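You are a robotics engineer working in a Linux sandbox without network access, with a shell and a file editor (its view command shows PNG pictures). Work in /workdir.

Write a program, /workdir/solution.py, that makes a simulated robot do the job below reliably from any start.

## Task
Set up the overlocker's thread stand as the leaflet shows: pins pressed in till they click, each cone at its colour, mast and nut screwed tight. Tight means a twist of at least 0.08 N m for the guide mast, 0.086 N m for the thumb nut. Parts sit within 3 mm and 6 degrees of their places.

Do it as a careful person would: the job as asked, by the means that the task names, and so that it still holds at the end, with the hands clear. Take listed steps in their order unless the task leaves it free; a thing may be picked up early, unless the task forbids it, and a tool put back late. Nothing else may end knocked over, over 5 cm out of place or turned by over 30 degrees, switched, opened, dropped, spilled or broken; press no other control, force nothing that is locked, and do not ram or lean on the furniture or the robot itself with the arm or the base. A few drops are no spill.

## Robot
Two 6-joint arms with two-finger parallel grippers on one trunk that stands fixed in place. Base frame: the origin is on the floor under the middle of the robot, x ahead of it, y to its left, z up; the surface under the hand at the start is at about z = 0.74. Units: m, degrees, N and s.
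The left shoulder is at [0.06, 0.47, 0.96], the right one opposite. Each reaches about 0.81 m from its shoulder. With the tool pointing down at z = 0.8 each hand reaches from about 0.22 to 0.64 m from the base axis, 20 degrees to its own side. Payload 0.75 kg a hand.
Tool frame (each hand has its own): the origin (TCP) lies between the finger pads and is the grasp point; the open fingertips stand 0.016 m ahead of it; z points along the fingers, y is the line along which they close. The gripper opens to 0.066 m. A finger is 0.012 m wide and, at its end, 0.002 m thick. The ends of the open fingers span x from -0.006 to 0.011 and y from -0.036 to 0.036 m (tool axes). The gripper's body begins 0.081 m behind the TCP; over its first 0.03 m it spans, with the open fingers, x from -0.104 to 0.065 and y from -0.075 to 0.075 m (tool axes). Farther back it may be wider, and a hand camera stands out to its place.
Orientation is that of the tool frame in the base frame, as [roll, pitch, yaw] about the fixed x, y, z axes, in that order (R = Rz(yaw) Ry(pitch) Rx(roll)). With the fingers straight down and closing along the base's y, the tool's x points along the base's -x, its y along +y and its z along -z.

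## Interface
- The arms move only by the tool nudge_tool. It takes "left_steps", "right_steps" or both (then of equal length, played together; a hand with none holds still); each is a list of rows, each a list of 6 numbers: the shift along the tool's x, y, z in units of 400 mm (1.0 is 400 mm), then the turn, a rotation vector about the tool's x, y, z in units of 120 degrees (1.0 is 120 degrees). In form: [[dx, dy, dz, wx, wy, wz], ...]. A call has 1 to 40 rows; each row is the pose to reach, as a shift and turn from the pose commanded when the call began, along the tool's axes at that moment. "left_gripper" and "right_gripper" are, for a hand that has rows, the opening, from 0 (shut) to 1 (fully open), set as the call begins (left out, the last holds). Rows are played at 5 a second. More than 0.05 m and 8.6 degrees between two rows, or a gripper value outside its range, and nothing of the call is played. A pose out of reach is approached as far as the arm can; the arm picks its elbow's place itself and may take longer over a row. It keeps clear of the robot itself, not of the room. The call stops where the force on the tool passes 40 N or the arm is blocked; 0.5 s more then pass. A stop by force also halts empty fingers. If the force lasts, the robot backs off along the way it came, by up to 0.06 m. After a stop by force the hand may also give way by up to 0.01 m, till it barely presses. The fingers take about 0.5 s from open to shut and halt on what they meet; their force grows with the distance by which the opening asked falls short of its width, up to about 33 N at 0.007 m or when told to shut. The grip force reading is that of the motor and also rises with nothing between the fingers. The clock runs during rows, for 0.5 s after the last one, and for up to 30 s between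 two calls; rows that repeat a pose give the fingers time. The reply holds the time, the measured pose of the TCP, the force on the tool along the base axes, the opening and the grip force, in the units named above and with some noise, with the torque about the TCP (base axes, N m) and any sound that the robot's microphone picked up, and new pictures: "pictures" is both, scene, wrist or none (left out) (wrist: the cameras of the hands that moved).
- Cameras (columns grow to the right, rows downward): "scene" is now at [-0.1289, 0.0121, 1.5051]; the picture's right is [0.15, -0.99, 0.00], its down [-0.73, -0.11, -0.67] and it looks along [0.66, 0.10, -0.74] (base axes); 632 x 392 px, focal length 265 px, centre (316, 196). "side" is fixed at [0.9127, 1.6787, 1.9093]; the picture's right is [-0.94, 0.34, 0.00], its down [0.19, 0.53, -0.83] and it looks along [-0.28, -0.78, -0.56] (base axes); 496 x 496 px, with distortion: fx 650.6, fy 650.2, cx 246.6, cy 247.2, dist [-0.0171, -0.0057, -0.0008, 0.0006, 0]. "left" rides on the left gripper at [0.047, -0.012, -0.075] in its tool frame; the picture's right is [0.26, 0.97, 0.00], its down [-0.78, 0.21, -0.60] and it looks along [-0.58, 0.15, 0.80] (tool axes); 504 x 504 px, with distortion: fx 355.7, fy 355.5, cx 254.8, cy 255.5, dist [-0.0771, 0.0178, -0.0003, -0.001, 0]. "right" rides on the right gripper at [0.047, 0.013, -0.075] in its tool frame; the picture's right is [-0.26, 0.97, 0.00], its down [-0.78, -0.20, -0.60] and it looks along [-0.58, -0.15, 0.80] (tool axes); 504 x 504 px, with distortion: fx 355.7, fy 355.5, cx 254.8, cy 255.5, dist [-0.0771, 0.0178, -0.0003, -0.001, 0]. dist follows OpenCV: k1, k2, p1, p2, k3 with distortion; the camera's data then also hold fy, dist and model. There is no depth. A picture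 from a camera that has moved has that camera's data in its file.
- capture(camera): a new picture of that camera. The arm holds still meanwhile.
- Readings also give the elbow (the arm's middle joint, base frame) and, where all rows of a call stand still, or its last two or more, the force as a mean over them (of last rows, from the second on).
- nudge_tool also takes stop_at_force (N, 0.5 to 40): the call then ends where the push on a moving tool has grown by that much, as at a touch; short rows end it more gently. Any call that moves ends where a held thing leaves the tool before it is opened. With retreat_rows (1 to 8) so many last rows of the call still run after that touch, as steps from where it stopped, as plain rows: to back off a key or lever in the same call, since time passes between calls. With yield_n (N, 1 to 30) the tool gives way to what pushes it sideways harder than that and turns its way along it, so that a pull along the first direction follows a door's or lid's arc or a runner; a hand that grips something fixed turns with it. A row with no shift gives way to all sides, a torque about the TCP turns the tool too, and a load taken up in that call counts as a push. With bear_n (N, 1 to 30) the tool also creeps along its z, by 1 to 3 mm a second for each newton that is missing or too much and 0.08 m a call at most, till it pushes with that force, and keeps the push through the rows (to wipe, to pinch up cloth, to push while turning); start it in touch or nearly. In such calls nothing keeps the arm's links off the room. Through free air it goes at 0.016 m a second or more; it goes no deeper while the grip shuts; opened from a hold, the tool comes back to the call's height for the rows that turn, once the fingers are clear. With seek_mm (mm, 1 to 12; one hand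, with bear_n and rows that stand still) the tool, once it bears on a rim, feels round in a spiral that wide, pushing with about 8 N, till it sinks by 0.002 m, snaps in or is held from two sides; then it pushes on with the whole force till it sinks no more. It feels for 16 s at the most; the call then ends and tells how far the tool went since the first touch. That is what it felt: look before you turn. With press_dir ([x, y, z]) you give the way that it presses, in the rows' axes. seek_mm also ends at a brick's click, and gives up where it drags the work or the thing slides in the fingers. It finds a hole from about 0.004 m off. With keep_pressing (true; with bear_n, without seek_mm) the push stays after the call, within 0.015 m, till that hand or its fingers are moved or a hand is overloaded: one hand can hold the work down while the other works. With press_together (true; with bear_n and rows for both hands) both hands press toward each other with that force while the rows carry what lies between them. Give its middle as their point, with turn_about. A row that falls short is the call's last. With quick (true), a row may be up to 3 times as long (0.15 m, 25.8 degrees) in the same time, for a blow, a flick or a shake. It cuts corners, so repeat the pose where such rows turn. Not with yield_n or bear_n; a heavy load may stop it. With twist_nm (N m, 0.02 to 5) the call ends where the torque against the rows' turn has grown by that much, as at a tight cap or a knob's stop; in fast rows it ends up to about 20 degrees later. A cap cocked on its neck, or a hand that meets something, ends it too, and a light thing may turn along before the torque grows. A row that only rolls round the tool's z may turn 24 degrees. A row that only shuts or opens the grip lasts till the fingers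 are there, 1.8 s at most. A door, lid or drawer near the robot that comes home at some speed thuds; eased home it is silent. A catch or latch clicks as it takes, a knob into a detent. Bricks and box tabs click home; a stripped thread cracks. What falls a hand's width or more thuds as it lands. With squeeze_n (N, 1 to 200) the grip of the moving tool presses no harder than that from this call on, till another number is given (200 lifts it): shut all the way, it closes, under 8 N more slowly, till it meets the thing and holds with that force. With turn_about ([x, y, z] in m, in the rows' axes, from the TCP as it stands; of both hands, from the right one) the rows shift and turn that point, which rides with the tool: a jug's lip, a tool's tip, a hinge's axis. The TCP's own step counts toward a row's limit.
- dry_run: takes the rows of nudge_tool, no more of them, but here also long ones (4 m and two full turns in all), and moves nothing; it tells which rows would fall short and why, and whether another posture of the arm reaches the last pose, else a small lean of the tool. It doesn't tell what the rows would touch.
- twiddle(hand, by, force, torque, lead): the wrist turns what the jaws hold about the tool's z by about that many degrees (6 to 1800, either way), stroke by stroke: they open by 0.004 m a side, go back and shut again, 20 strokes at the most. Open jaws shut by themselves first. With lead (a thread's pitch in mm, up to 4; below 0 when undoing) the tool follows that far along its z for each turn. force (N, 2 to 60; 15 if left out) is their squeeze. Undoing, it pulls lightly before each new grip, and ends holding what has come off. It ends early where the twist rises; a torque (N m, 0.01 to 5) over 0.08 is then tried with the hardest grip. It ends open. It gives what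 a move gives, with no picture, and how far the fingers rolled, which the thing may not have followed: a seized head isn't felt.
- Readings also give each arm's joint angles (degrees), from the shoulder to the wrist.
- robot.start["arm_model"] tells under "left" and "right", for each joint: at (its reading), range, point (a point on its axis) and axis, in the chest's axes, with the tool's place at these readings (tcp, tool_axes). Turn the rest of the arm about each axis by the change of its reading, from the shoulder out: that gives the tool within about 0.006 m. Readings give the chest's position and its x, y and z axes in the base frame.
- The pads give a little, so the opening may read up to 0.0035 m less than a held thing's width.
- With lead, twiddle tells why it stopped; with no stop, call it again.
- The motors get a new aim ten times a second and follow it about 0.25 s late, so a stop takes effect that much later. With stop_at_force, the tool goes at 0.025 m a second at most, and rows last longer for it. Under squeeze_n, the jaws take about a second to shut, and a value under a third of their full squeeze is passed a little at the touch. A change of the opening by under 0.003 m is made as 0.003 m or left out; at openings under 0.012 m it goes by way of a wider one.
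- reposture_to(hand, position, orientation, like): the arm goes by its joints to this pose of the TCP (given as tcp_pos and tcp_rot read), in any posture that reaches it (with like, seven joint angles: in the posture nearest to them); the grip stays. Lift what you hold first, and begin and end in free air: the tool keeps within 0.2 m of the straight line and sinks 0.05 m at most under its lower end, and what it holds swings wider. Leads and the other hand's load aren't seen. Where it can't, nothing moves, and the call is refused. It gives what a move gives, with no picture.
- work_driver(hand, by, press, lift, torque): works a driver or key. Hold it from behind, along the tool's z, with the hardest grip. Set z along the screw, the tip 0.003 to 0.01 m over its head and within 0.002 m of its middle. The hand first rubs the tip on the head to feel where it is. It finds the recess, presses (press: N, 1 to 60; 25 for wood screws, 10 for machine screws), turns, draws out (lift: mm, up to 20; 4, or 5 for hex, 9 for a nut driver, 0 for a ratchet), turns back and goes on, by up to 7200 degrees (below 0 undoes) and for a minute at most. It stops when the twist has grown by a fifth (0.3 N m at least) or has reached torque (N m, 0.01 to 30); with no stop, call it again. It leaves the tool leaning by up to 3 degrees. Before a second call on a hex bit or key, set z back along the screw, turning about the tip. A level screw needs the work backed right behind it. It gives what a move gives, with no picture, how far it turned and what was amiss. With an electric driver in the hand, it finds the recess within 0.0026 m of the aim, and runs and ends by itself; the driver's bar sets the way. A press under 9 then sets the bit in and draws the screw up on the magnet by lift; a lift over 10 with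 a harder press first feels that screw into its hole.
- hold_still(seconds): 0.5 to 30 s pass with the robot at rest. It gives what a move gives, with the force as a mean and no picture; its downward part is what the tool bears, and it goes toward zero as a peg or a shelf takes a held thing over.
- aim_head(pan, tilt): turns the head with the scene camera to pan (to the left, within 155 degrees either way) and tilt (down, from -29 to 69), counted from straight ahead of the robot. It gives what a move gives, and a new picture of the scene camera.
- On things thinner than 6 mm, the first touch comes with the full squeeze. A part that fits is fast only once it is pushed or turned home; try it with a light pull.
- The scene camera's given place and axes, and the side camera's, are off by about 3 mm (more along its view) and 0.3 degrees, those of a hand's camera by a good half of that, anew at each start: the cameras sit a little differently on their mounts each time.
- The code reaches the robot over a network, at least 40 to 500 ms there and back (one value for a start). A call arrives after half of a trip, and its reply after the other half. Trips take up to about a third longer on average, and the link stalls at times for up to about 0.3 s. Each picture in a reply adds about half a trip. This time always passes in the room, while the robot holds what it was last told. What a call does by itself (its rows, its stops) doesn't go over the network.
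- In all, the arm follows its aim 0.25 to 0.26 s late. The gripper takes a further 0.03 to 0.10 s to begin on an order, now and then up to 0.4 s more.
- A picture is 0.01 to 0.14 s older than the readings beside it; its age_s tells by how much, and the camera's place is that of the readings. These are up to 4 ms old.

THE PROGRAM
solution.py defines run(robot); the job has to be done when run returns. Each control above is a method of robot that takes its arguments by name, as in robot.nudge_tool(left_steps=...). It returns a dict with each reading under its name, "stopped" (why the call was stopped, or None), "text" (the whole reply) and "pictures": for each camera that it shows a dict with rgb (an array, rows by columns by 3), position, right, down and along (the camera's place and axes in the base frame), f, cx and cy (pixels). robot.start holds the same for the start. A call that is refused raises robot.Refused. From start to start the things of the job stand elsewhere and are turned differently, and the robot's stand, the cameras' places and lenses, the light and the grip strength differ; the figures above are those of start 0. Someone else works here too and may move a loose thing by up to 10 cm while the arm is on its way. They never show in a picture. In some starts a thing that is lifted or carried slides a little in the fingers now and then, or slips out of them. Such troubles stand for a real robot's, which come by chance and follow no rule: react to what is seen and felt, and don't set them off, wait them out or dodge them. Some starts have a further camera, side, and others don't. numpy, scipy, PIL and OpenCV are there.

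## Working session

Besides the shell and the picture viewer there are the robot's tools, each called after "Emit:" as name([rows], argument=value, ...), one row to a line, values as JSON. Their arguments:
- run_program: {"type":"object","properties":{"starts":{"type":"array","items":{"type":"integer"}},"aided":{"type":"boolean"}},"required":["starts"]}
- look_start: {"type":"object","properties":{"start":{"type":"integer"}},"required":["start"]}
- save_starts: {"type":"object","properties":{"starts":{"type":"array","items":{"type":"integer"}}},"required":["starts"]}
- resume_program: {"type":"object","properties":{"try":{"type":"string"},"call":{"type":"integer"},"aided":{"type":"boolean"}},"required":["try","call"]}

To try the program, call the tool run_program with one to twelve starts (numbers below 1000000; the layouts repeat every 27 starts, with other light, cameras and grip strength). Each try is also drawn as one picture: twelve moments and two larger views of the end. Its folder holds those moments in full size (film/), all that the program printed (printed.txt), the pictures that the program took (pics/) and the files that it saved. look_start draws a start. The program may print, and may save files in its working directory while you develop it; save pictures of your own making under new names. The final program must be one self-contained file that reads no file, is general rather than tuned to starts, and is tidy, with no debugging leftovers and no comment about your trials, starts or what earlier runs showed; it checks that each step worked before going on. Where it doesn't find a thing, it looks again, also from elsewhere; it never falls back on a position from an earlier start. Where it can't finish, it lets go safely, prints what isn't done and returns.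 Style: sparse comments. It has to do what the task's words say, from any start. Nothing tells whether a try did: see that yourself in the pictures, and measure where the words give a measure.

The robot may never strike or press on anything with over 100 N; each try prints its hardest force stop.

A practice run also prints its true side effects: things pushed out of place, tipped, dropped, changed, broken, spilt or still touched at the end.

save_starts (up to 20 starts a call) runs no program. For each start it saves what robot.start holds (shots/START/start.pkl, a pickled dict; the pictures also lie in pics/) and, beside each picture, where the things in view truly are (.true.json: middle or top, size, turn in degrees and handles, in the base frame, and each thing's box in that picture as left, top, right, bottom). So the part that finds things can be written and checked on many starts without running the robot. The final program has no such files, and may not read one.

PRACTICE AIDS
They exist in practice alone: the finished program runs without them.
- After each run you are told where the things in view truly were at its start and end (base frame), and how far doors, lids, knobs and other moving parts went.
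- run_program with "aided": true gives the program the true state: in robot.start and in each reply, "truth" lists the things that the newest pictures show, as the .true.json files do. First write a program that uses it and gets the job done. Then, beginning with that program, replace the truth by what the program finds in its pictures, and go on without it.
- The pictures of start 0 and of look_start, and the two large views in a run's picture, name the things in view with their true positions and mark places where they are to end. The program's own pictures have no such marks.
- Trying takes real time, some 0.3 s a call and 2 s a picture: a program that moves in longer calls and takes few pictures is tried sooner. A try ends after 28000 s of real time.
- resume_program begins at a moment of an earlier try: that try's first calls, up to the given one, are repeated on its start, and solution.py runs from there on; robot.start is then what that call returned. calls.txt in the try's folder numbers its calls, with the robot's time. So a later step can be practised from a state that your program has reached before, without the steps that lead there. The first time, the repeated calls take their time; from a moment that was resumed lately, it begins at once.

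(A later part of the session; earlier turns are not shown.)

```bash
cd /workdir && cat src/a_geom.py src/d_parts.py src/g_hands.py
```

```text
"""Sets up an overlocker's thread stand in the leaflet's order, with two arms and their hand cameras."""
from collections import Counter, namedtuple
from copy import copy
from functools import partial
from itertools import product

import cv2
import numpy as np
from scipy.spatial import ConvexHull
from scipy.spatial.transform import Rotation

TABLE = 0.74
# A point of the upper front edge of the robot's platform, which runs along y.
PLATFORM = np.array([0.18, 0.0, 0.836])
UP = np.array([0.0, 0.0, 1.0])
RAD = np.pi / 180


class Trouble(Exception):
    """A step did not work."""


# ---------------------------------------------------------------- geometry

def rx(a):
    c, s = np.cos(a), np.sin(a)
    return np.array([[1, 0, 0], [0, c, -s], [0, s, c]])


def ry(a):
    c, s = np.cos(a), np.sin(a)
    return np.array([[c, 0, s], [0, 1, 0], [-s, 0, c]])


def rz(a):
    c, s = np.cos(a), np.sin(a)
    return np.array([[c, -s, 0], [s, c, 0], [0, 0, 1]])


def turn(w):
    return cv2.Rodrigues(np.asarray(w, float))[0]


def turn_of(R):
    return Rotation.from_matrix(R).as_rotvec()


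def cross(a, b):
    a, b = np.asarray(a), np.asarray(b)
    return a[..., [1, 2, 0]] * b[..., [2, 0, 1]] - a[..., [2, 0, 1]] * b[..., [1, 2, 0]]


def norm(v):
    return np.linalg.norm(v, axis=-1)


def unit(v):
    v = np.asarray(v, float)
    return v / (norm(v)[..., None] + 1e-12)


def level(v):
    return unit(np.multiply(v, [1, 1, 0]))


def first(option):
    return option[0]


def wrap(a):
    return (a + np.pi) % (2 * np.pi) - np.pi


class Pose:
    def __init__(self, p=(0, 0, 0), R=None):
        self.p = np.array(p, float)
        self.R = np.eye(3) if R is None else R

    def __matmul__(self, other):
        return Pose(self.p + self.R @ other.p, self.R @ other.R)

    def __call__(self, points):
        return np.asarray(points, float) @ self.R.T + self.p

    def inv(self):
        return Pose(-self.R.T @ self.p, self.R.T)

    def moved(self, shift, w=None):
        return Pose(self.p + shift, self.R if w is None else turn(w) @ self.R)

    def to(self, other):
        """Shift and turn, in the outer axes, that lead to the other pose."""
        return np.r_[other.p - self.p, turn_of(other.R @ self.R.T)]

    def toward(self, other, share):
        d = self.to(other) * share
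        return self.moved(d[:3], d[3:])

    @property
    def axis(self):
        return self.R[:, 2]

    @property
    def yaw(self):
        return np.arctan2(self.R[1, 0], self.R[0, 0])

    @property
    def lean(self):
        return np.arccos(np.clip(self.R[2, 2], -1, 1))


def placed(pose, balls):
    return np.c_[pose(balls[:, :3]), balls[:, 3]]


def flat(x, y, yaw=0.0, z=TABLE):
    return Pose((x, y, z), rz(yaw))


def tool_axes(heading, tilt, roll=0.0):
    """Fingers down, raised by tilt toward the heading; at roll 0 the camera is on the lower side."""
    return rz(heading) @ ry(-tilt) @ np.diag([-1.0, 1.0, -1.0]) @ rz(roll)


# ---------------------------------------------------------------- the parts, each with its origin under its middle

COLOURS = ("yellow", "green", "red", "blue")
BASE_TOP = 0.018
HOLES = np.array([[x, -0.016, BASE_TOP] for x in (-0.108, -0.036, 0.036, 0.108)])
STUD = np.array([0.0, 0.042, BASE_TOP])


def base_edges(inner):
    z = BASE_TOP
    edges = [segment((0.15, -0.06, z), (0.15, 0.06, z), 24), segment((0.15, 0.06, z), (-0.15, 0.06, z), 56),
             segment((-0.15, 0.06, z), (-0.15, -0.06, z), 24)]
    for a, b in np.r_[-0.15, np.c_[HOLES[:, 0] - 0.016, HOLES[:, 0] + 0.016].ravel(), 0.15].reshape(-1, 2):
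        edges.append(segment((a + 0.002, -0.06, z), (b - 0.002, -0.06, z), 7))
    for hole in HOLES if inner else ():
        a, b = hole[0] - 0.016, hole[0] + 0.016
        edges += [circle(hole, 0.0043, 14, -1), segment((a, -0.059, z), (a, -0.049, z), 4),
                  segment((a + 0.001, -0.048, z), (b - 0.001, -0.048, z), 8), segment((b, -0.049, z), (b, -0.059, z), 4)]
    return np.vstack(edges)


BASE_RIM, BASE_EDGES = base_edges(False), base_edges(True)


def base_rim(eye):
    return "white", BASE_RIM


def base_model(eye):
    return "white", BASE_EDGES


BAR = -0.058
GUIDE_TOP = 0.012
GUIDE_CORNERS = [(0.007, -0.011), (0.007, BAR + 0.008), (0.125, BAR + 0.008), (0.125, BAR - 0.008)]
GUIDE_CORNERS += [(-x, y) for x, y in GUIDE_CORNERS[::-1]]
HUB = circle(UP * GUIDE_TOP, 0.012, 24)
GUIDE_EDGES = np.vstack([segment((*b, GUIDE_TOP), (*a, GUIDE_TOP), int(norm(np.subtract(a, b)) / 0.005) + 2)
                         for a, b in zip(GUIDE_CORNERS, GUIDE_CORNERS[1:])]
                        + [HUB[HUB[:, 1] > -0.009], circle(UP * GUIDE_TOP, 0.0033, 12, -1)])

SEATS = {
    "mast": [Pose(STUD)],
    "pin": [Pose(hole - UP * 0.014) for hole in HOLES],
    "holder": [Pose(hole) for hole in HOLES],
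    "cone": [Pose(hole + UP * 0.0035) for hole in HOLES],
    "guide": [Pose(STUD + UP * 0.2)],
    "nut": [Pose(STUD + UP * (0.2 + GUIDE_TOP))],
}

# The round parts: height and radius along the side, and the rims that show.
PROFILES = {
    "pin": [(0, 0.0025), (0.0017, 0.004), (0.0888, 0.004), (0.09, 0.0028)],
    "mast": [(0, 0.011), (0.036, 0.011), (0.036, 0.0062), (0.195, 0.0062), (0.195, 0.0105), (0.2, 0.0105), (0.2, 0.0028), (0.224, 0.0028)],
    "holder": [(0, 0.028), (0.003, 0.028), (0.003, 0.0205), (0.032, 0.018), (0.034, 0.015)],
    "cone": [(0, 0.027), (0.007, 0.0293), (0.095, 0.0205), (0.098, 0.0152), (0.105, 0.0152)],
    "nut": [(0, 0.012), (0.004, 0.012), (0.004, 0.015), (0.018, 0.015), (0.018, 0.013), (0.02, 0.013)],
}
LENGTH = {kind: profile[-1][0] for kind, profile in PROFILES.items()}
RADIUS = {kind: max(r for _, r in profile) for kind, profile in PROFILES.items()}
RODS, STANDING = ("mast", "pin"), ("holder", "cone", "nut")
RIMS = {
    "pin": [(0.0017, 0.004), (0.0892, 0.0036)],
    "mast": [(0, 0.011), (0.036, 0.011), (0.195, 0.0105), (0.2, 0.0105), (0.2235, 0.0024)],
    "holder": [(0, 0.028), (0.003, 0.028), (0.034, 0.0044)],
    "cone": [(0.007, 0.0293), (0.095, 0.0205), (0.098, 0.0152), (0.105, 0.0152), (0.105, 0.0122)],
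    "nut": [(0, 0.012), (0.004, 0.015), (0.018, 0.015), (0.02, 0.013)],
}


def outline(kind, eye):
    """The edges of a round part that show from the eye."""
    profile = np.array(PROFILES[kind])
    edges = [circle(UP * z, r, int(10 + r * 800)) for z, r in RIMS[kind]]
    for (z0, r0), (z1, r1) in zip(profile, profile[1:]):
        if z1 - z0 > 0.01:
            c = (r0 + (r1 - r0) * (eye[2] - z0) / (z1 - z0)) / (np.hypot(eye[0], eye[1]) + 1e-6)
            for side in (1, -1) if abs(c) < 1 else ():
                out = rz(np.arctan2(eye[1], eye[0]) + side * np.arccos(c))[:, 0]
                edges.append(segment(out * r0 + UP * z0, out * r1 + UP * z1, int(4 + (z1 - z0) / 0.006)))
    edges = np.vstack(edges)
    ray = edges[:, None, :3] + unit(eye - edges[:, :3])[:, None] * np.geomspace(0.0007, 0.15, 30)[:, None]
    inside = norm(ray[..., :2]) < np.interp(ray[..., 2], *profile.T, left=0, right=0) - 0.0002
    return edges[~inside.any(1)]


# Until the nut clamps it, the guide hangs on the mast with its bar a little down.
DROOP = Pose(UP * 0.0008, rx(6.3 * RAD))


def mast_model(eye):
    edges = outline("mast", eye)
    return "rgb", edges[edges[:, 2] > 0.1]


def stud_model(eye):
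    edges, hub = outline("mast", eye), HUB[HUB[:, 1] > -0.009]
    return "rgb", np.vstack([edges[edges[:, 2] > 0.2145], np.c_[DROOP(hub[:, :3]) + UP * 0.2, hub[:, 3:]]])


def balls_of(kind):
    """Balls (place, radius) that fill a part."""
    if kind == "base":
        return np.array([(x, y, 0.009, 0.01) for x in np.linspace(-0.142, 0.142, 21) for y in np.linspace(-0.052, 0.052, 9)]
                        + [(*STUD[:2], 0.028, 0.004)])
    if kind == "guide":
        return np.array([(x, BAR, 0.006, 0.009) for x in np.linspace(-0.118, 0.118, 21)]
                        + [(0, y, 0.006, 0.009) for y in np.linspace(-0.048, 0.004, 6)])
    z, r = np.array(PROFILES[kind]).T
    if r.max() < 0.012:
        heights = np.linspace(0.004, z[-1] - 0.002, int(z[-1] / 0.006))
        return np.c_[heights[:, None] * UP, np.interp(heights, z, r)]
    rings = [circle(UP * h, np.interp(h - 0.003, z, r) - 0.003, 12)[:, :3] for h in np.linspace(0.004, z[-1] - 0.003, int(z[-1] / 0.012) + 2)]
    return np.c_[np.vstack(rings), np.full(12 * len(rings), 0.004)]


BALLS = {kind: balls_of(kind) for kind in ("base", "guide", *PROFILES)}


class Part:
    def __init__(self, kind, pose, colour=None):
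        self.kind, self.pose, self.colour = kind, pose, colour
        self.seat = self.slot = None
        self.fast = False

    def __str__(self):
        return f"{self.colour} {self.kind}" if self.colour else self.kind

    @property
    def fallen(self):
        return self.pose.lean > 9 * RAD

    @property
    def lying(self):
        return self.pose.lean > 45 * RAD

    def width(self, height):
        return 0.014 if self.kind == "guide" else 2 * np.interp(height, *np.transpose(PROFILES[self.kind]))

    def put(self, base, slot):
        """Notes that the part sits in a place on the base."""
        self.slot, self.seat = slot, SEATS[self.kind][slot] @ (DROOP if self.kind == "guide" else Pose())
        self.pose = base.pose @ self.seat
        return self

    def has_colour(self, views):
        return not self.colour or share_of(nearest_views(self, views), self.colour, self.pose(np.outer([0.02, 0.035, 0.05], UP))) > 0.25

    def balls(self, pose=None):
        return placed(pose or self.pose, BALLS[self.kind])

    def model(self, eye):
        if self.kind in ("base", "guide"):
            return "white", BASE_EDGES if self.kind == "base" else GUIDE_EDGES
        return "rgb", outline(self.kind, eye)

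    def above(self, height):
        """The model with only its edges above a height."""
        def model(eye):
            kind, edges = self.model(eye)
            return kind, edges[edges[:, 2] >= height]
        return model


# ---------------------------------------------------------------- moving

class Hands:
    """Plays motions and keeps the arms' state up to date."""

    def __init__(self, robot):
        self.robot = robot
        self.left, self.right = self.arms = [Arm(name, robot.start) for name in ("left", "right")]
        self.reply, self.snaps = robot.start, 0

    def other(self, arm):
        return self.left if arm is self.right else self.right

    def take(self, reply):
        self.reply = reply
        self.snaps += "snap" in reply["text"]
        for arm in self.arms:
            before = arm.q
            arm.read(reply)
            arm.wound = np.clip(arm.wound - arm.q + before, -arm.band(), arm.band())
            if arm.held:
                arm.held.pose = arm.pose() @ arm.hold

    def send(self, poses, **options):
        """Plays rows to the given commanded poses. Returns whether the call was stopped or fell short."""
        self.take(self.robot.nudge_tool(**{arm.name + "_steps": arm.steps(p) for arm, p in poses.items()}, **options))
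        stopped = bool(self.reply["stopped"]) or "out of reach" in self.reply["text"]
        for arm, p in poses.items():
            arm.aim = p[-1]
            if stopped:
                arm.lose_aim()
        if "left the tool" in self.reply["text"] and any(arm.held for arm in poses):
            self.take(self.robot.hold_still(seconds=1.5))
        for arm in self.arms:
            if arm.held and arm.opening < 0.45 * arm.held.width(HANDLING[arm.held.kind].height):
                part, arm.held = arm.held, None
                part.pose = flat(*part.pose.p[:2], part.pose.yaw)
                raise Trouble(f"the {part} has slipped out of the fingers")
        return stopped

    def play(self, commands, **options):
        """Sends joint commands, a list for each arm. Returns whether it stopped early."""
        poses = {arm: arm.rows(c) for arm, c in commands.items()}
        n = max(map(len, poses.values()))
        poses = {arm: p + p[-1:] * (n - len(p)) for arm, p in poses.items()}
        return any(self.send({arm: p[k:k + 40] for arm, p in poses.items()}, **options) for k in range(0, n, 40))

    def follow(self, paths, learn=True, rest=3, **options):
        """Runs joint paths with sag and friction allowed for."""
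        led = {arm: arm.lead(path) for arm, path in paths.items()}
        stopped = self.play({arm: c + c[-1:] * rest for arm, (c, _) in led.items()}, **options)
        for arm, path in paths.items():
            arm.wound = np.where(led[arm][1], 0.9 * arm.way * arm.band(), arm.wound)
            if learn and not stopped:
                arm.learn(path[-1], led[arm][1])
        return stopped

    def shift(self, arm, by, rows=2):
        """Moves the commanded pose without turning it. How the joints follow shows how far they are wound up."""
        before, arm.wound = arm.q, arm.wound + arm.led_by(by)
        if self.send({arm: [arm.aim.moved(by)] * rows}):
            raise Trouble("the hand was stopped")
        seen = np.clip((arm.q - before) / np.expm1((0.5 + 0.2 * rows) / CREEP), -arm.band(), arm.band())
        arm.wound += (seen - arm.wound) * np.where(abs(arm.q - before) > 0.11 * RAD, 1, 0.5 * (rows > 2))

    def creep(self, arm, point, goal, way, beyond=0.0, fine=False):
        """Leads a point of the tool along a way to the goal and the distance beyond, in steps that each undo the drift of the last.

        It ends early where the point is held up. Returns how far the point is past the goal."""
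        owed, patience = 0, 5
        for _ in range(40):
            miss = goal - arm.pose()(point)
            ahead = miss @ way
            drift = miss - way * ahead
            note("      creep", miss * 1e3, round(owed * 1e3, 1), arm.force)  #D
            if ahead + beyond < 0.0005 or owed > 0.004 + max(ahead, 0) or owed > 0.0012 and arm.force[2] > 10:
                break
            step, rows = min(ahead + beyond, np.clip(0.5 * (ahead - 0.002), 0.002, 0.003)), 2
            if fine and -0.0015 < ahead < 0.0045:
                step, rows = 0.0009, 14
                if patience and 0.0008 < ahead < 0.002 and norm(drift) > 0.0003:
                    step, patience = 0, patience - 1
            self.shift(arm, arm.shift_for(point, 0.9 * drift + way * step, way, 0.5 + 0.2 * rows), rows)
            owed = max(0.9 * owed + step - ahead + (goal - arm.pose()(point)) @ way, 0)
        return (arm.pose()(point) - goal) @ way

    def grip(self, arm, width, wait=4, **options):
        self.send({arm: [arm.aim] * wait}, **{arm.name + "_gripper": min(width / OPEN, 1.0)}, **options)

    def look(self, *arms):
        """Views from the hands' cameras, with the readings of the same moment."""
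        self.send({arm: [arm.aim] for arm in arms}, pictures="wrist")
        return [View(self.reply["pictures"][arm.name], arm, self.other(arm)) for arm in arms]

    def regain_aim(self, arm, q):
        """Goes to the joint angles by an absolute command, so that the commanded pose is known again."""
        pose = arm.chain(q)[0]
        self.take(self.robot.reposture_to(hand=arm.name, position=pose.p.tolist(), like=np.insert(q / RAD, 2, 0).tolist(),
                                          orientation=Rotation.from_matrix(pose.R).as_euler("xyz", degrees=True).tolist()))
        arm.aim, arm.unsure = pose, False
        arm.bias[0] = 0
```

```bash
cd /workdir && cat src/f_plan.py src/b_arm.py
```

```text
# ---------------------------------------------------------------- planning

FINGER_PLANES = np.unique(ConvexHull(FINGER).equations.round(6), axis=0)
BODY_CORNERS = np.array([[box[i, 0], box[j, 1], box[k, 2]] for box in BODY for i, j, k in np.ndindex(2, 2, 2)])
HAND_BALLS = np.array([(0, y, -0.086, 0.03) for y in np.linspace(-0.06, 0.06, 5)] + [(0.04, 0, -0.083, 0.036)]
                      + [(x, 0, -0.116, 0.036) for x in (-0.09, -0.05)] + [(0, 0, z, 0.042) for z in (-0.13, -0.17, -0.21)])
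FINGER_BALLS = np.array([(0.004, 0.002, 0.008, 0.009), (0.002, 0.006, -0.01, 0.016), (0, 0.014, -0.04, 0.03)])
FINGER_POINTS = np.vstack([FINGER[:-4] + (FINGER[4:] - FINGER[:-4]) * k for k in (0, 0.33, 0.67, 1)])


def hand_points(opening):
    return np.vstack([BODY_CORNERS, *[(FINGER_POINTS + [0, opening / 2, 0]) * [1, side, 1] for side in (1, -1)]])


def off_platform(points):
    return (points - PLATFORM)[:, [0, 2]].max(1)


def arm_balls(arm, q):
    tool, (_, _, elbow, wrist, _, _) = arm.pose(q), arm.chain(q)[1]
    fingers = [(FINGER_BALLS + [0, arm.opening / 2, 0, 0]) * [1, side, 1, 1] for side in (1, -1)]
    links = np.vstack([np.linspace(wrist, elbow, 8), np.linspace(elbow, arm.shoulder, 6)])
    return np.vstack([placed(tool, np.vstack([HAND_BALLS, *fingers])), np.c_[links, np.full(len(links), 0.05)]])


def crossing(paths):
    """Whether two arms would come close if they ran their paths at once."""
    (a, ours), (b, theirs) = paths.items()
    return any(Space(a, arm_balls(b, theirs[min(k, len(theirs) - 1)])).apart(ours[min(k, len(ours) - 1)], OPEN) < 0.05
               for k in range(max(len(ours), len(theirs))))


def strain(q):
    """The cost of a posture: near full stretch, a straight wrist and the joints' ends, the arm obeys badly."""
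    margin = np.minimum(q - JOINT_LOW, JOINT_HIGH - q)[[0, 1, 3, 4, 5]]
    short = np.r_[(62 * RAD - q[2]) / (10 * RAD), (30 * RAD - q[4]) / (8 * RAD), (10 * RAD - margin) / (5 * RAD), q[2] / (8 * RAD) - 17]
    return (np.maximum(short, 0) ** 2).sum() + (q[3] / (60 * RAD)) ** 2 + (q[5] / (200 * RAD)) ** 2


class Space:
    """The room an arm has: balls to keep clear of, and balls that only its fingers may touch."""

    def __init__(self, arm, balls, touch=np.zeros((0, 4))):
        self.arm, self.balls = arm, np.vstack([balls, touch])
        self.firm, self.least = np.arange(len(self.balls)) < len(balls), 0.004

    def gap(self, q, opening, load=None):
        """The least distance of the hand, the forearm or a load's balls from the table or anything on it."""
        tool = self.arm.pose(q)
        tips = tool.p[2] + (FINGER[:, ::2] @ tool.R[2, ::2]).min() - abs(tool.R[2, 1]) * (opening / 2 + 0.004)
        gaps = [self.apart(q, opening), tool(BODY_CORNERS)[:, 2].min() - TABLE, 3 * (tips - TABLE),
                3 * off_platform(self.arm.chain(q)[0](hand_points(opening))).min()]
        if load is not None:
            load = placed(tool, load[::len(load) // 40 + 1])
            near = self.balls[self.firm & (norm(self.balls[:, :3] - load[:, :3].mean(0)) < 0.18 + self.balls[:, 3])]
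            gaps += [(norm(load[:, None, :3] - near[:, :3]) - load[:, 3:] - near[:, 3]).min(initial=1),
                     (np.minimum(load[:, 2] - TABLE, off_platform(load[:, :3])) - load[:, 3]).min()]
        return min(gaps)

    def apart(self, q, opening):
        """The least distance of the hand or the forearm from the balls; the fingers' counts double."""
        tool, (elbow, wrist) = self.arm.pose(q), self.arm.chain(q)[1][2:4]
        points, radii = self.balls[:, :3], self.balls[:, 3]
        along = np.clip((points - wrist) @ (elbow - wrist) / FOREARM ** 2, 0, 1)
        gaps = [(norm(points - wrist - along[:, None] * (elbow - wrist)) - radii).min() - 0.042]
        p = (points - tool.p) @ tool.R
        near = norm(p + Z[:3] * 0.08) < 0.23 + radii
        if near.any():
            p, r = p[near], radii[near]
            outside = np.maximum(np.abs(p[:, None] - BODY.mean(1)) - (BODY[:, 1] - BODY[:, 0]) / 2, 0)
            p[:, 1] = np.abs(p[:, 1]) - opening / 2
            finger = (p @ FINGER_PLANES[:, :3].T + FINGER_PLANES[:, 3]).max(1) - r
            gaps += [(norm(outside).min(1) - r).min(), 2 * finger[self.firm[near]].min(initial=1)]
        return min(gaps)

    def cost(self, poses, opening):
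        """How awkward it is to take these poses one after another; infinite if it can't be done."""
        joints, near = [], None
        for pose in poses:
            joints.append(near := self.arm.solve(pose, near))
            if near is None:
                return np.inf
        gap = min(self.gap(q, opening) for q in joints)
        failed = sum(norm(pose.p - poses[0].p) < 0.12 and norm(pose.to(poses[0])[3:]) < 20 * RAD for pose in self.arm.failed)
        return max(map(strain, joints)) + (max(0.025 - gap, 0) / 0.008) ** 2 + 3 * failed if gap > self.least else np.inf

    def route(self, goal, opening, load=None):
        """A joint path to the goal pose that keeps clear. With a load the hand keeps its tilt on the way."""
        arm, rng = self.arm, np.random.default_rng(0)
        ends = [arm.q, arm.solve(goal)]
        if ends[1] is None or self.gap(ends[1], opening, load) < 0:
            raise Trouble("a place is out of reach")
        margins = [min(0.8 * g, g - 0.002) for g in (self.gap(q, opening, load) for q in ends)]

        def far(a, b):
            return np.abs(a - b) @ [0.4, 0.4, 0.3, 0.15, 0.15, 0.08]

        def leg(a, b):
            path = arm.sweep(b, a) if load is None else arm.line(arm.pose(b), 0.025, a)
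            if path is None or far(path[-1], b) > 0.001:
                return None
            for q in rng.permutation([q for u, v in zip([a] + path, path) for q in ((u + v) / 2, v)]):
                need = min(0.03, *(margin + 0.08 * far(q, end) for margin, end in zip(margins, ends)))
                if q[2] > max(145 * RAD, ends[0][2], ends[1][2]) or self.gap(q, opening, load) < need:
                    return None
            return path

        def shortened(vias):
            for k in range(len(vias) - 1, 0, -1):
                if path := leg(vias[0], vias[k]):
                    return path + shortened(vias[k:])
            return []

        if path := leg(*ends):
            return path
        trees = [[ends[:1]], [ends[1:]]]
        for k in range(3000):
            side = int(len(trees[0]) > len(trees[1])) if k % 3 else k % 2
            vias = trees[side][int(len(trees[side]) * rng.uniform() ** 2)]
            pose = arm.pose(vias[-1])
            back = level(arm.shoulder - pose.p) * 0.02 + UP * 0.04 - pose.axis * 0.02
            q = arm.solve(pose.moved((back + rng.normal(0, 0.04, 3)) * rng.uniform(0.4, 2), UP * rng.normal(0, min(k / 100, 0.5))))
            if q is not None and strain(q) < max(6, strain(vias[-1])) and leg(vias[-1], q):
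                trees[side].append(vias + [q])
                for rest in sorted(trees[1 - side], key=lambda rest: far(rest[-1], q) + 0.1 * len(rest))[:3]:
                    chain = (vias + [q] + rest[::-1])[::1 - 2 * side]
                    if leg(q, rest[-1]) and (path := shortened(chain)) and far(path[-1], ends[1]) < 0.001:
                        return path
        raise Trouble("there is no clear way")

    def viewpoint(self, points, distance, opening, screens, other=None, pitch=45 * RAD):
        """A tool pose whose camera sees the points past the screens, if possible across the line from another eye."""
        arm, point, options = self.arm, points.mean(0), []
        for heading in arm.heading(point) + np.arange(-90, 91, 15) * RAD:
            for tilt in np.arange(-15, 46, 10) * RAD:
                for far in (1, 1.3, 1.7):
                    pose = arm.aimed(point, heading, tilt, distance * far)
                    q = arm.solve(pose)
                    if q is not None:
                        sight = unit(point - pose(arm.mount.p))
                        cost = 0.3 * strain(q) + 3 * (far - 1) + ((np.arcsin(-sight[2]) - pitch) / (20 * RAD)) ** 2 + 0.5 * np.abs(q - arm.q).max()
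                        options.append((cost + (0 if other is None else 14 * (level(sight) @ level(point - other)) ** 2), q, pose))
        best = np.inf, None
        for cost, q, pose in sorted(options, key=first):
            if cost < best[0] and self.gap(q, opening) > 0.03:
                eye = pose(arm.mount.p)
                cost += 12 * (hidden(eye, points, screens) | behind_platform(eye, points - 0.02 * UP - eye)).mean()
                best = min(best, (cost, pose), key=first)
        return best[1]


# For each kind: height of the grip, opening before, squeeze, best tilt, lift off its place and way down to its seat.
Handling = namedtuple("Handling", "height opening squeeze tilt lift drop")
HANDLING = {
    "mast": Handling(0.135, 0.036, 200, 45, 0.04, 0.014),
    "pin": Handling(0.074, 0.024, 200, 35, 0.04, 0.014),
    "holder": Handling(0.021, 0.058, 15, 15, 0.03, 0.076),
    "cone": Handling(0.076, 0.066, 14, 25, 0.03, 0.073),
    "guide": Handling(0.008, 0.028, 200, 0, 0.04, 0.024),
    "nut": Handling(0.012, 0.05, 200, 40, 0.03, 0.012),
}
HEADINGS = np.arange(-180, 180, 12) * RAD
APPROACH = 0.045


def grips(part):
    """Ways to hold a part, as (cost, tool pose in the part's axes). One that lies is taken more from its side."""
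    how = HANDLING[part.kind]
    spots, tilts = [(UP * how.height, 0.0, 0)], [(((t - how.tilt) / 20) ** 2, t) for t in range(-35, 56, 10)]
    if part.lying:
        tilts = [(((abs(t) - 45) / 25) ** 2 + (t < 0), t) for t in range(-95, 96, 5) if abs(t) > 35]
    elif part.kind == "holder":
        spots.append((UP * 0.029, 0.0, 4))
        tilts += [(8, 60), (10, 65)]
    elif part.kind == "guide":
        spots = [((0, -0.035, how.height), h * RAD, 0) for h in (90, -90)]
        spots += [((x, BAR, how.height), h * RAD, 2) for x in (-0.021, 0.021) for h in (0, 180)]
        tilts = [((t / 20) ** 2, t) for t in range(-35, 56, 5)]
    return [(cost + extra, Pose(point, tool_axes(heading, tilt * RAD)) @ Pose(-PAD))
            for point, heading, extra in spots for cost, tilt in tilts]


def best_turn(space, kind, grip, pose, rise):
    """The cheapest tool pose for a grip on a part at the pose, which the hand also rises from."""
    best = np.inf, None
    for heading in (0,) if kind == "guide" else HEADINGS:
        tool = pose @ Pose(R=rz(heading)) @ grip
        poses = [tool, tool.moved(-tool.axis * APPROACH), tool.moved(UP * rise)]
        best = min(best, (space.cost(poses, HANDLING[kind].opening), tool), key=first)
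    return best
# ---------------------------------------------------------------- arms

UPPER_ARM = np.array([0.05955, 0.0, 0.3])
FOREARM = 0.3
WRIST = 0.2
FLANGE = np.array([[0.0, 0, 1], [0, 1, 0], [-1, 0, 0]])
JOINT_LOW = np.array([-120, -70, 24, -150, -95, -170]) * RAD
JOINT_HIGH = np.array([120, 68, 160, 150, 118, 170]) * RAD
OPEN = 0.066
PAD = np.array([0.004, 0.0, 0.0135])
# Corners of a finger, with y counted from its tip; then the hand's body as boxes.
FINGER = np.array([(x, y, z) for z, xs, ys in ((0.016, (-0.001, 0.009), (0, 0.002)), (-0.03, (-0.022, 0.02), (0.005, 0.02)),
                                               (-0.042, (-0.029, 0.028), (0.006, 0.026)), (-0.075, (-0.029, 0.028), (0.006, 0.03)))
                   for x in xs for y in ys])
BODY = np.array([[(-0.024, -0.075, -0.1), (0.024, 0.075, -0.072)], [(0.02, -0.028, -0.1), (0.066, 0.028, -0.066)],
                 [(-0.116, -0.028, -0.14), (-0.02, 0.028, -0.092)], [(-0.04, -0.032, -0.23), (0.03, 0.032, -0.09)]])
STIFFNESS = np.array([170, 120, 330, 80, 110, 12])
# Each joint's sag, its lag after a move and its dead band: a fixed part, and a part per metre of the hand's lever.
SAG = np.array([[0, -0.25, 0.29, 0, 0, 0], [0, 3.34, 0.29, 5.6, 3.4, 0]]) * RAD
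FRICTION = np.array([[0.1, 0.28, 0.42, 0.13, 0.23, 0.19], [0, 1.72, 0, 0, 0, 0]]) * RAD
DEAD_BAND = np.array([[0.14, 0.4, 0.5, 0.13, 0.22, 0.19], [0, 1.8, 0, 0, 0, 0]]) * RAD
# Within its dead band a joint still creeps toward its command, with this time constant.
CREEP = np.array([11, 36, 8.5, 25, 10, 25])
# Calibration of an arm: joint offsets, then shift and turn of the camera, then of the arm's foot.
CAL_SPREAD = np.r_[np.array([0.5, 0.5, 0.6, 1.8, 1.8, 1.8]) * RAD,
                   [0.002] * 3, [0.2 * RAD] * 3, [0.002] * 3, [0.3 * RAD] * 3]


class Arm:
    """Kinematics of one arm. Joint angles are always as read; poses are true ones unless called read."""

    def __init__(self, name, start):
        self.name = name
        self.side = 1 if name == "left" else -1
        self.shoulder = np.array(start["arm_model"][name]["point"][1]) + start["chest position"]
        self.shoulder = self.shoulder.round(3)
        self.cal = np.zeros(18)
        self.read(start)
        self.aim = self.chain(self.q)[0]
        self.mount = self.aim.inv() @ camera_pose(start["pictures"][name])
        self.bias, self.way, self.wound, self.unsure = np.zeros((2, 6)), np.zeros(6), np.zeros(6), True
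        self.held = self.hold = self.drift = None
        self.failed = []
        self.wood = np.array([0.26, -0.36])

    def chain(self, q):
        """Nominal tool pose, and the joints' places and axes."""
        s = self.side
        R1 = rz(-s * q[0])
        R2 = R1 @ ry(q[1])
        R3 = R2 @ ry(q[2] - np.pi / 2)
        R4 = R3 @ rx(-s * q[3])
        R5 = R4 @ ry(q[4])
        R6 = R5 @ rx(-s * q[5])
        elbow = self.shoulder + R2 @ UPPER_ARM
        wrist = elbow + R3[:, 0] * FOREARM
        places = np.array([self.shoulder, self.shoulder, elbow, wrist, wrist, wrist])
        axes = np.array([-s * UP, R1[:, 1], R1[:, 1], -s * R3[:, 0], R4[:, 1], -s * R5[:, 0]])
        return Pose(wrist + R6[:, 0] * WRIST, R6 @ FLANGE), places, axes

    def jacobian(self, q, point):
        _, places, axes = self.chain(q)
        return np.hstack([cross(axes, point - places), axes]).T

    def foot(self):
        return Pose(self.shoulder + self.cal[12:15], turn(self.cal[15:])) @ Pose(-self.shoulder)

    def pose(self, q=None):
        return self.foot() @ self.chain((self.q if q is None else q) + self.cal[:6])[0]

    def lens(self):
        return self.mount.moved(self.cal[6:9], self.cal[9:12])

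    def camera(self, q=None):
        return self.pose(q) @ self.lens()

    def camera_jacobian(self, q):
        tool = self.pose(q)
        p = tool(self.lens().p)
        J = np.zeros((6, 18))
        J[:, :6] = self.jacobian(q + self.cal[:6], p)
        J[:3, 6:9] = J[3:, 9:12] = tool.R
        J[:3, 12:15] = J[3:, 15:] = np.eye(3)
        J[:3, 15:] = cross(np.eye(3), p - self.shoulder).T
        return J

    def solve(self, pose, near=None):
        """Joint angles that put the tool at the pose, or None."""
        pose = self.foot().inv() @ pose
        d = pose.p - pose.axis * WRIST - self.shoulder
        heading, out, far, upper = np.arctan2(d[1], d[0]), np.hypot(d[0], d[1]), norm(d), norm(UPPER_ARM)
        c = (upper ** 2 + far ** 2 - FOREARM ** 2) / (2 * upper * far)
        if c >= 1:
            return None
        q1 = np.pi / 2 - np.arctan2(d[2], out) - np.arccos(c) - np.arctan2(UPPER_ARM[0], UPPER_ARM[2])
        elbow = ry(q1) @ UPPER_ARM
        dip = np.arctan2(elbow[2] - d[2], out - elbow[0])
        M = (rz(heading) @ ry(dip)).T @ pose.R @ FLANGE.T
        q3, q4, q5 = np.arctan2(M[1, 0], -M[2, 0]), np.arccos(np.clip(M[0, 0], -1, 1)), np.arctan2(M[0, 1], M[0, 2])
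        s = self.side
        q = np.array([-s * heading, q1, dip + np.pi / 2 - q1, -s * q3, q4, -s * q5]) - self.cal[:6]
        if near is not None:
            q[[3, 5]] = near[[3, 5]] + wrap(q[[3, 5]] - near[[3, 5]])
        return q if (q > JOINT_LOW).all() and (q < JOINT_HIGH).all() else None

    def read(self, reply):
        """Takes in a reply; the rounded joint angles are sharpened with the tool's pose."""
        n = self.name
        q = np.delete(reply[n + "_joint angles"], 2) * RAD
        told = Pose(reply[n + "_tcp_pos"], Rotation.from_euler("xyz", reply[n + "_tcp_rot"], degrees=True).as_matrix())
        weight = np.r_[[3.5] * 3, [0.8] * 3]
        J = self.jacobian(q, told.p) * weight[:, None]
        self.q = q + np.linalg.solve(J.T @ J + np.eye(6), J.T @ (self.chain(q)[0].to(told) * weight))
        self.opening = reply[n + "_opening"]
        self.force = np.array(reply[n + "_contact_force"])

    def heading(self, point):
        return np.arctan2(point[1] - self.shoulder[1], point[0] - self.shoulder[0])

    def aimed(self, point, heading, tilt, distance, roll=0.0, above=0.0):
        """Tool pose from which the camera sees the point at that distance, just clear of the fingertips."""
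        R = tool_axes(heading, tilt, roll)
        sight = unit(np.array([0.0, 0.0, 0.016]) - self.mount.p + [0.03 + above, self.mount.p[1] * 0.6, 0])
        return Pose(point - R @ (self.mount.p + sight * distance), R)

    def line(self, goal, step=0.02, q=None):
        """Joint angles along a straight line to the goal, or None."""
        q = self.q if q is None else q
        start = self.pose(q)
        d = start.to(goal)
        n = int(max(norm(d[:3]) / step, norm(d[3:]) / (5 * RAD))) + 1
        path = []
        for k in range(1, n + 1):
            nxt = self.solve(start.toward(goal, k / n), q)
            if nxt is None or np.abs(nxt - q).max() > 25 * RAD:
                return None
            path.append(q := nxt)
        return path

    def sweep(self, goal, q=None, step=0.035):
        """Joint angles along a straight line in joint space, easing in and out."""
        q = self.q if q is None else q
        places = np.array([self.chain(q + (goal - q) * k / 4)[0].p for k in range(5)])
        n = int(max(norm(np.diff(places, axis=0)).sum() / step, np.abs(goal - q).max() / (6.5 * RAD))) + 1
        if n > 2:
            share = np.cumsum(np.r_[0.5, np.ones(n - 1), 0.5]) / n
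        else:
            share = np.arange(1, n + 1) / n
        return [q + (goal - q) * s for s in share]

    def lever(self, q):
        return -self.jacobian(q, self.chain(q)[0]([0, 0, -0.1]))[2]

    def band(self):
        return DEAD_BAND[0] + DEAD_BAND[1] * np.abs(self.lever(self.q))

    def lag(self, q, way):
        """How far the joints rest from their command, having last moved the given way."""
        lever = self.lever(q)
        return SAG[0] + SAG[1] * lever + self.bias[0] - way * (FRICTION[0] + FRICTION[1] * np.abs(lever) + self.bias[1])

    def led_by(self, shifts):
        """How far shifts of the commanded pose lead the joints."""
        return shifts @ np.linalg.inv(self.jacobian(self.q, self.pose().p)).T[:3]

    def shift_for(self, point, motion, way, seconds):
        """The shift of the commanded pose that best gives a point of the tool this motion, most of all across the way."""
        band, J, best = self.band(), self.jacobian(self.q, self.pose()(point))[:3], np.zeros(3)
        for step in (0.001, 0.0002):
            shifts = best + lattice((X, 8 * step, step), (Y, 8 * step, step), (Z, 8 * step, step))[:, :3]
            led = self.wound + self.led_by(shifts)
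            miss = (led - np.clip(led, -band, band) * np.exp(-seconds / CREEP)) @ J.T - motion
            jerk = np.clip((abs(led) - band) / (0.15 * RAD) + 0.7, 0, 1) @ (0.04 * RAD * norm(J.T)) ** 2
            best = shifts[np.argmin(norm(miss) ** 2 - 0.7 * (miss @ way) ** 2 + 0.002 * norm(shifts) ** 2 + jerk)]
        return best

    def give(self, q, force):
        """How far the joints must be led for the tool to push with this force."""
        return force @ self.jacobian(q, self.chain(q)[0].p)[:3] / STIFFNESS

    def lead(self, path):
        """Commands for a path, and which joints it moves."""
        steps = np.diff(np.vstack([self.q, path]), axis=0)
        moved = np.abs(steps).sum(0) > 0.04 * RAD
        commands = []
        for q, step in zip(path, steps):
            self.way = np.where(moved & (np.abs(step) > 1e-5), np.sign(step), self.way)
            commands.append(q - self.lag(q, self.way))
        return commands, moved

    def learn(self, goal, moved):
        """Corrects the lag by where the joints came to rest."""
        miss = np.clip(self.q - goal, -1.5 * RAD, 1.5 * RAD) * moved
        self.bias[0] += miss * (1 if self.unsure else 0.4)
        self.bias[1] = np.clip(self.bias[1] - (0 if self.unsure else 0.1) * miss * self.way, -0.1 * RAD, 0.4 * RAD)
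        self.unsure = False

    def lose_aim(self):
        """After a stop the robot takes the measured pose for the commanded one."""
        self.aim, self.unsure = self.chain(self.q)[0], True
        self.bias[0] = 0

    def rows(self, commands):
        """Rows for nudge_tool, with steps put in where two commands lie too far apart."""
        poses, last = [], self.aim
        for q in commands:
            pose = self.chain(q)[0]
            d = last.to(pose)
            n = int(max(norm(d[:3]) / 0.049, norm(d[3:]) / (8.4 * RAD))) + 1
            poses += [last.toward(pose, k / n) for k in range(1, n + 1)]
            last = pose
        return poses

    def steps(self, poses):
        rows = [self.aim.inv() @ pose for pose in poses]
        return [np.r_[r.p / 0.4, turn_of(r.R) / (120 * RAD)].tolist() for r in rows]


def camera_pose(picture):
    u, _, v = np.linalg.svd(np.array([picture["right"], picture["down"], picture["along"]]).T)
    return Pose(picture["position"], u @ v)
```

```bash
cd /workdir && cat src/dev.py | head -130 && cat tools/j1.py && cat oo.sh st.sh
```

```text
import pickle, os, time, traceback
np.set_printoptions(suppress=True, linewidth=200, precision=2)
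class Rec:
    def __init__(s, robot):
        s._r = robot; s.start = robot.start; s.Refused = robot.Refused; s.n = 0; s.truth = []; s.tbase = None
    def __getattr__(s, name):
        f = getattr(s._r, name)
        def g(**kw):
            r = f(**kw); s.n += 1
            if r.get('truth') and r.get('pictures'):
                s.truth = r['truth']
                for t in r['truth']:
                    if t['name'] == 'stand base': s.tbase = t
            if heard(r): say('    HEARD', s.n, heard(r))
            return r
        return g
_out = open('out.txt', 'w')
def say(*a): print(*a, file=_out, flush=True)
note = say
def truth_of(reply, name): return [t for t in reply['truth'] if t['name'] == name]
import sys, types
def _register():
    m = sys.modules.get('sol') or types.ModuleType('sol'); sys.modules['sol'] = m
    for k, v in list(globals().items()):
        if isinstance(v, (type, types.FunctionType)) and v.__module__ in (__name__, 'sol'):
            v.__module__ = 'sol'; setattr(m, k, v)
def dump(obj, name):
    _register(); pickle.dump(obj, open(name, 'wb'))
def load(name):
    _register(); return pickle.load(open(name, 'rb'))
View.__getstate__ = lambda s: dict(s.__dict__, maps={})
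Hands.__getstate__ = lambda s: dict(s.__dict__, robot=None)
def tr(robot, *names):
    out = {}
    for cam in ('scene', 'side'):
        try: r = robot.capture(camera=cam)
        except Exception: continue
        for t in r['truth']:
            if not names or t['name'] in names: out[(t['name'], tuple(t['centre']))] = (t['name'], t['centre'], t['yaw'], t['tilt'])
        if len(names) == 1 and out: break
    return list(out.values())
def brief(r, n):
    return f"t={r['clock']} F={r[n+'_contact_force']} M={r[n+'_moment']} op={r[n+'_opening']} gf={r[n+'_grasp_force']} stop={r['stopped']} " + ' | '.join(l for l in r['text'].split('\n') if not l.startswith(('left_', 'right_', 'clock', 'chest', 'head')))
def run(robot):
    robot = Rec(robot)
    try: main(robot)
    except Exception: say(traceback.format_exc()); print('EXC')
NAME = {'pin': 'spool pin', 'mast': 'guide mast', 'holder': 'cone holder', 'cone': 'overlock cone', 'nut': 'thumb nut', 'guide': 'thread guide', 'base': 'stand base'}
def heard(r):
    return ' | '.join(l for l in r['text'].split('\n') if l and 'joints allow' not in l and 'stops so far' not in l and not l.startswith(('left_', 'right_', 'left : [', 'right : [', 'clock', 'chest', 'head', 'taken', 'pictures')))
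def against(job, part, pose):
    """truth minus mine: centre xy, foot z, true tilt"""
    rb = job.robot
    if not rb.tbase: return ''
    G = job.base.pose @ flat(*rb.tbase['centre'][:2], rb.tbase['yaw'] * RAD).inv()
    c = pose([0, -0.027, 0.006]) if part.kind == 'guide' else pose(UP * PROFILES[part.kind][-1][0] / 2)
    T = [t for t in rb.truth if t['name'] == NAME[part.kind]]
    if not T: return 'T:none'
    t = min(T, key=lambda t: norm(G(t['centre']) - c))
    d = (G(t['centre']) - c) * 1e3
    return 'T:%.1f,%.1f,z%.1f,tilt%s/%.1f' % (d[0], d[1], d[2], t['tilt'], pose.lean / RAD) + (' yaw%.0f' % (wrap((t['yaw'] - rb.tbase['yaw']) * RAD) / RAD) if part.kind == 'guide' else '')
_kept = [0]
def keep(job, tag, part, views, fit):
    _kept[0] += 1
    dump((tag, copy(part), views, fit), 'k%03d.pkl' % _kept[0]); say('    kept', _kept[0])
def checkpoint(job, name):
    job.calls = job.robot.n
    open('ck_%s.txt' % name, 'w').write(str(job.reply['clock'])); dump(job, 'ck_%s.pkl' % name); say('CHECKPOINT', name, job.robot.n, job.reply['clock'])
def restore(robot, path):
    job = load('/workdir/runs/' + path); job.robot = robot; robot.n = job.calls
    return job
Hands.__getstate__ = lambda s: dict(s.__dict__, robot=None, reply={k: v for k, v in s.reply.items() if k != 'pictures'})
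Arm.drift = None
Arm.wound = np.zeros(6)
Arm.failed = ()
Part.fast = Part.snug = False
Hands.snaps = 0
def resume(robot):
    import glob
    for f in sorted(glob.glob('/workdir/runs/*/ck_*.pkl'), reverse=True):
        t = f[:-4] + '.txt'
        if os.path.exists(t) and not -0.2 < robot.start['clock'] - float(open(t).read()) < 1.6: continue
        J = load(f)
        if -0.2 < robot.start['clock'] - J.reply['clock'] < 1.6 and norm(np.array(J.reply['left_tcp_pos']) - robot.start.get('left_tcp_pos', J.reply['left_tcp_pos'])) < 0.002:
            for p in J.seated('guide').values():
                if not J.seated('nut'): p.seat = SEATS['guide'][0] @ DROOP
            for a in J.arms: a.failed = list(a.failed)
            if not hasattr(J, 'rack'): J.rack = np.array([p.pose.p for p in load(os.path.dirname(f) + '/ck_look.pkl').parts if p.kind in RODS])
            J.set_base(J.base.pose); say('RESUMED', f); J.robot = robot; robot.n = J.calls
            return J
    raise RuntimeError('no checkpoint at %s' % robot.start['clock'])
def judge(J):
    rb = J.robot; T = {}
    for cam in ('left', 'right', 'scene', 'side'):
        try: r = rb.capture(camera=cam)
        except Exception: continue
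        for t in r.get('truth', []): T[(t['name'], tuple(t['centre']))] = t
    b = rb.tbase
    if not b: return
    B = flat(*b['centre'][:2], b['yaw'] * RAD).inv(); out = []
    for t in sorted(T.values(), key=lambda t: t['name']):
        if t['name'] == 'stand base': continue
        kind = [k for k, v in NAME.items() if v == t['name']]
        if not kind: continue
        kind = kind[0]; c = B(t['centre']); mid = [0, -0.027, 0.006] if kind == 'guide' else UP * PROFILES[kind][-1][0] / 2
        d = min((c - s(mid) for s in SEATS[kind]), key=norm) * 1e3
        out.append('%s%.0f,%.0f,%.0f/%d' % (kind[0], *d, t['tilt']) + ('y%.0f' % (wrap((t['yaw'] - b['yaw']) * RAD) / RAD) if kind == 'guide' else ''))
    say('JUDGE', ' '.join(out))
def loop(J, upset=False, limit=4, until=None):
    failures = Counter()
    while step := J.next_step():
        try:
            if upset: say('RECOVER'); J.recover(); upset = False; checkpoint(J, 'rec%d' % J.robot.n); continue
            if until and until(step[0]): return
            say('STEP', step[0]); step[1](); w = step[0].split()
            checkpoint(J, 'look' if w[0] == 'find' else 'shift' if w[0] == 'bring' else w[2] + 'T' if w[0] == 'screw' else 'tamp' + w[2] if w[0] == 'press' else w[0] if w[0] in ('set', 'check') else 'up%d' % J.robot.n if w[0] == 'stand' else w[1] + w[2])
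        except (Trouble, J.robot.Refused) as t:
            say('TROUBLE', step[0], ':', t, '@', '/'.join(f.name for f in traceback.extract_tb(t.__traceback__)[1:]), J.robot.n); upset = True; failures[step[0]] += 1
            for arm in J.arms: arm.failed.append(arm.pose())
            if failures[step[0]] > limit: say('GIVEUP'); break
    else: say('DONE', J.reply['clock'])
def main(robot):
    J = Job(robot) if not robot.start['clock'] > 1 else resume(robot)
    loop(J); judge(J); J.leave()
#!/bin/bash
# oo.sh run [width] [extra grep-out] : out.txt without creep lines
/workdir/o.sh $1 600 | sed 's/stops so far: [0-9]*\(, the hardest at [0-9]* N\)\?\( | \)\?//; s/; the commanded pose is now the measured one//; s/ (the readings are from after the stop)//' | grep -v "creep\|kept\|HEARD [0-9]* *\$${3:+\|$3}" | sed 's/np.float64//g; s/array//g' | cut -c1-${2:-200}
#!/bin/bash
# st.sh run : one block per start: troubles, verdict
for d in /workdir/runs/$1*; do echo "== $(basename $d) $(grep -c '^CHECKPOINT' $d/out.txt 2>/dev/null) ck; last: $(grep '^CHECKPOINT' $d/out.txt | tail -1)"; sed "s/stops so far: [0-9]*\(, the hardest at [0-9]* N\)\?\( | \)\?//; s/; the commanded.*//" $d/out.txt | grep -v "HEARD [0-9]* *$" | grep -h "^TROUBLE\|^GIVEUP\|^DONE\|^JUDGE\|Error\|^Refused\|HEARD" | grep -v "heard: snap$" | sed 's/ | stops so far.*//' | awk '!(/HEARD/ && /twist|torque/)' | cut -c1-${2:-230} | head -${3:-14}; done
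```

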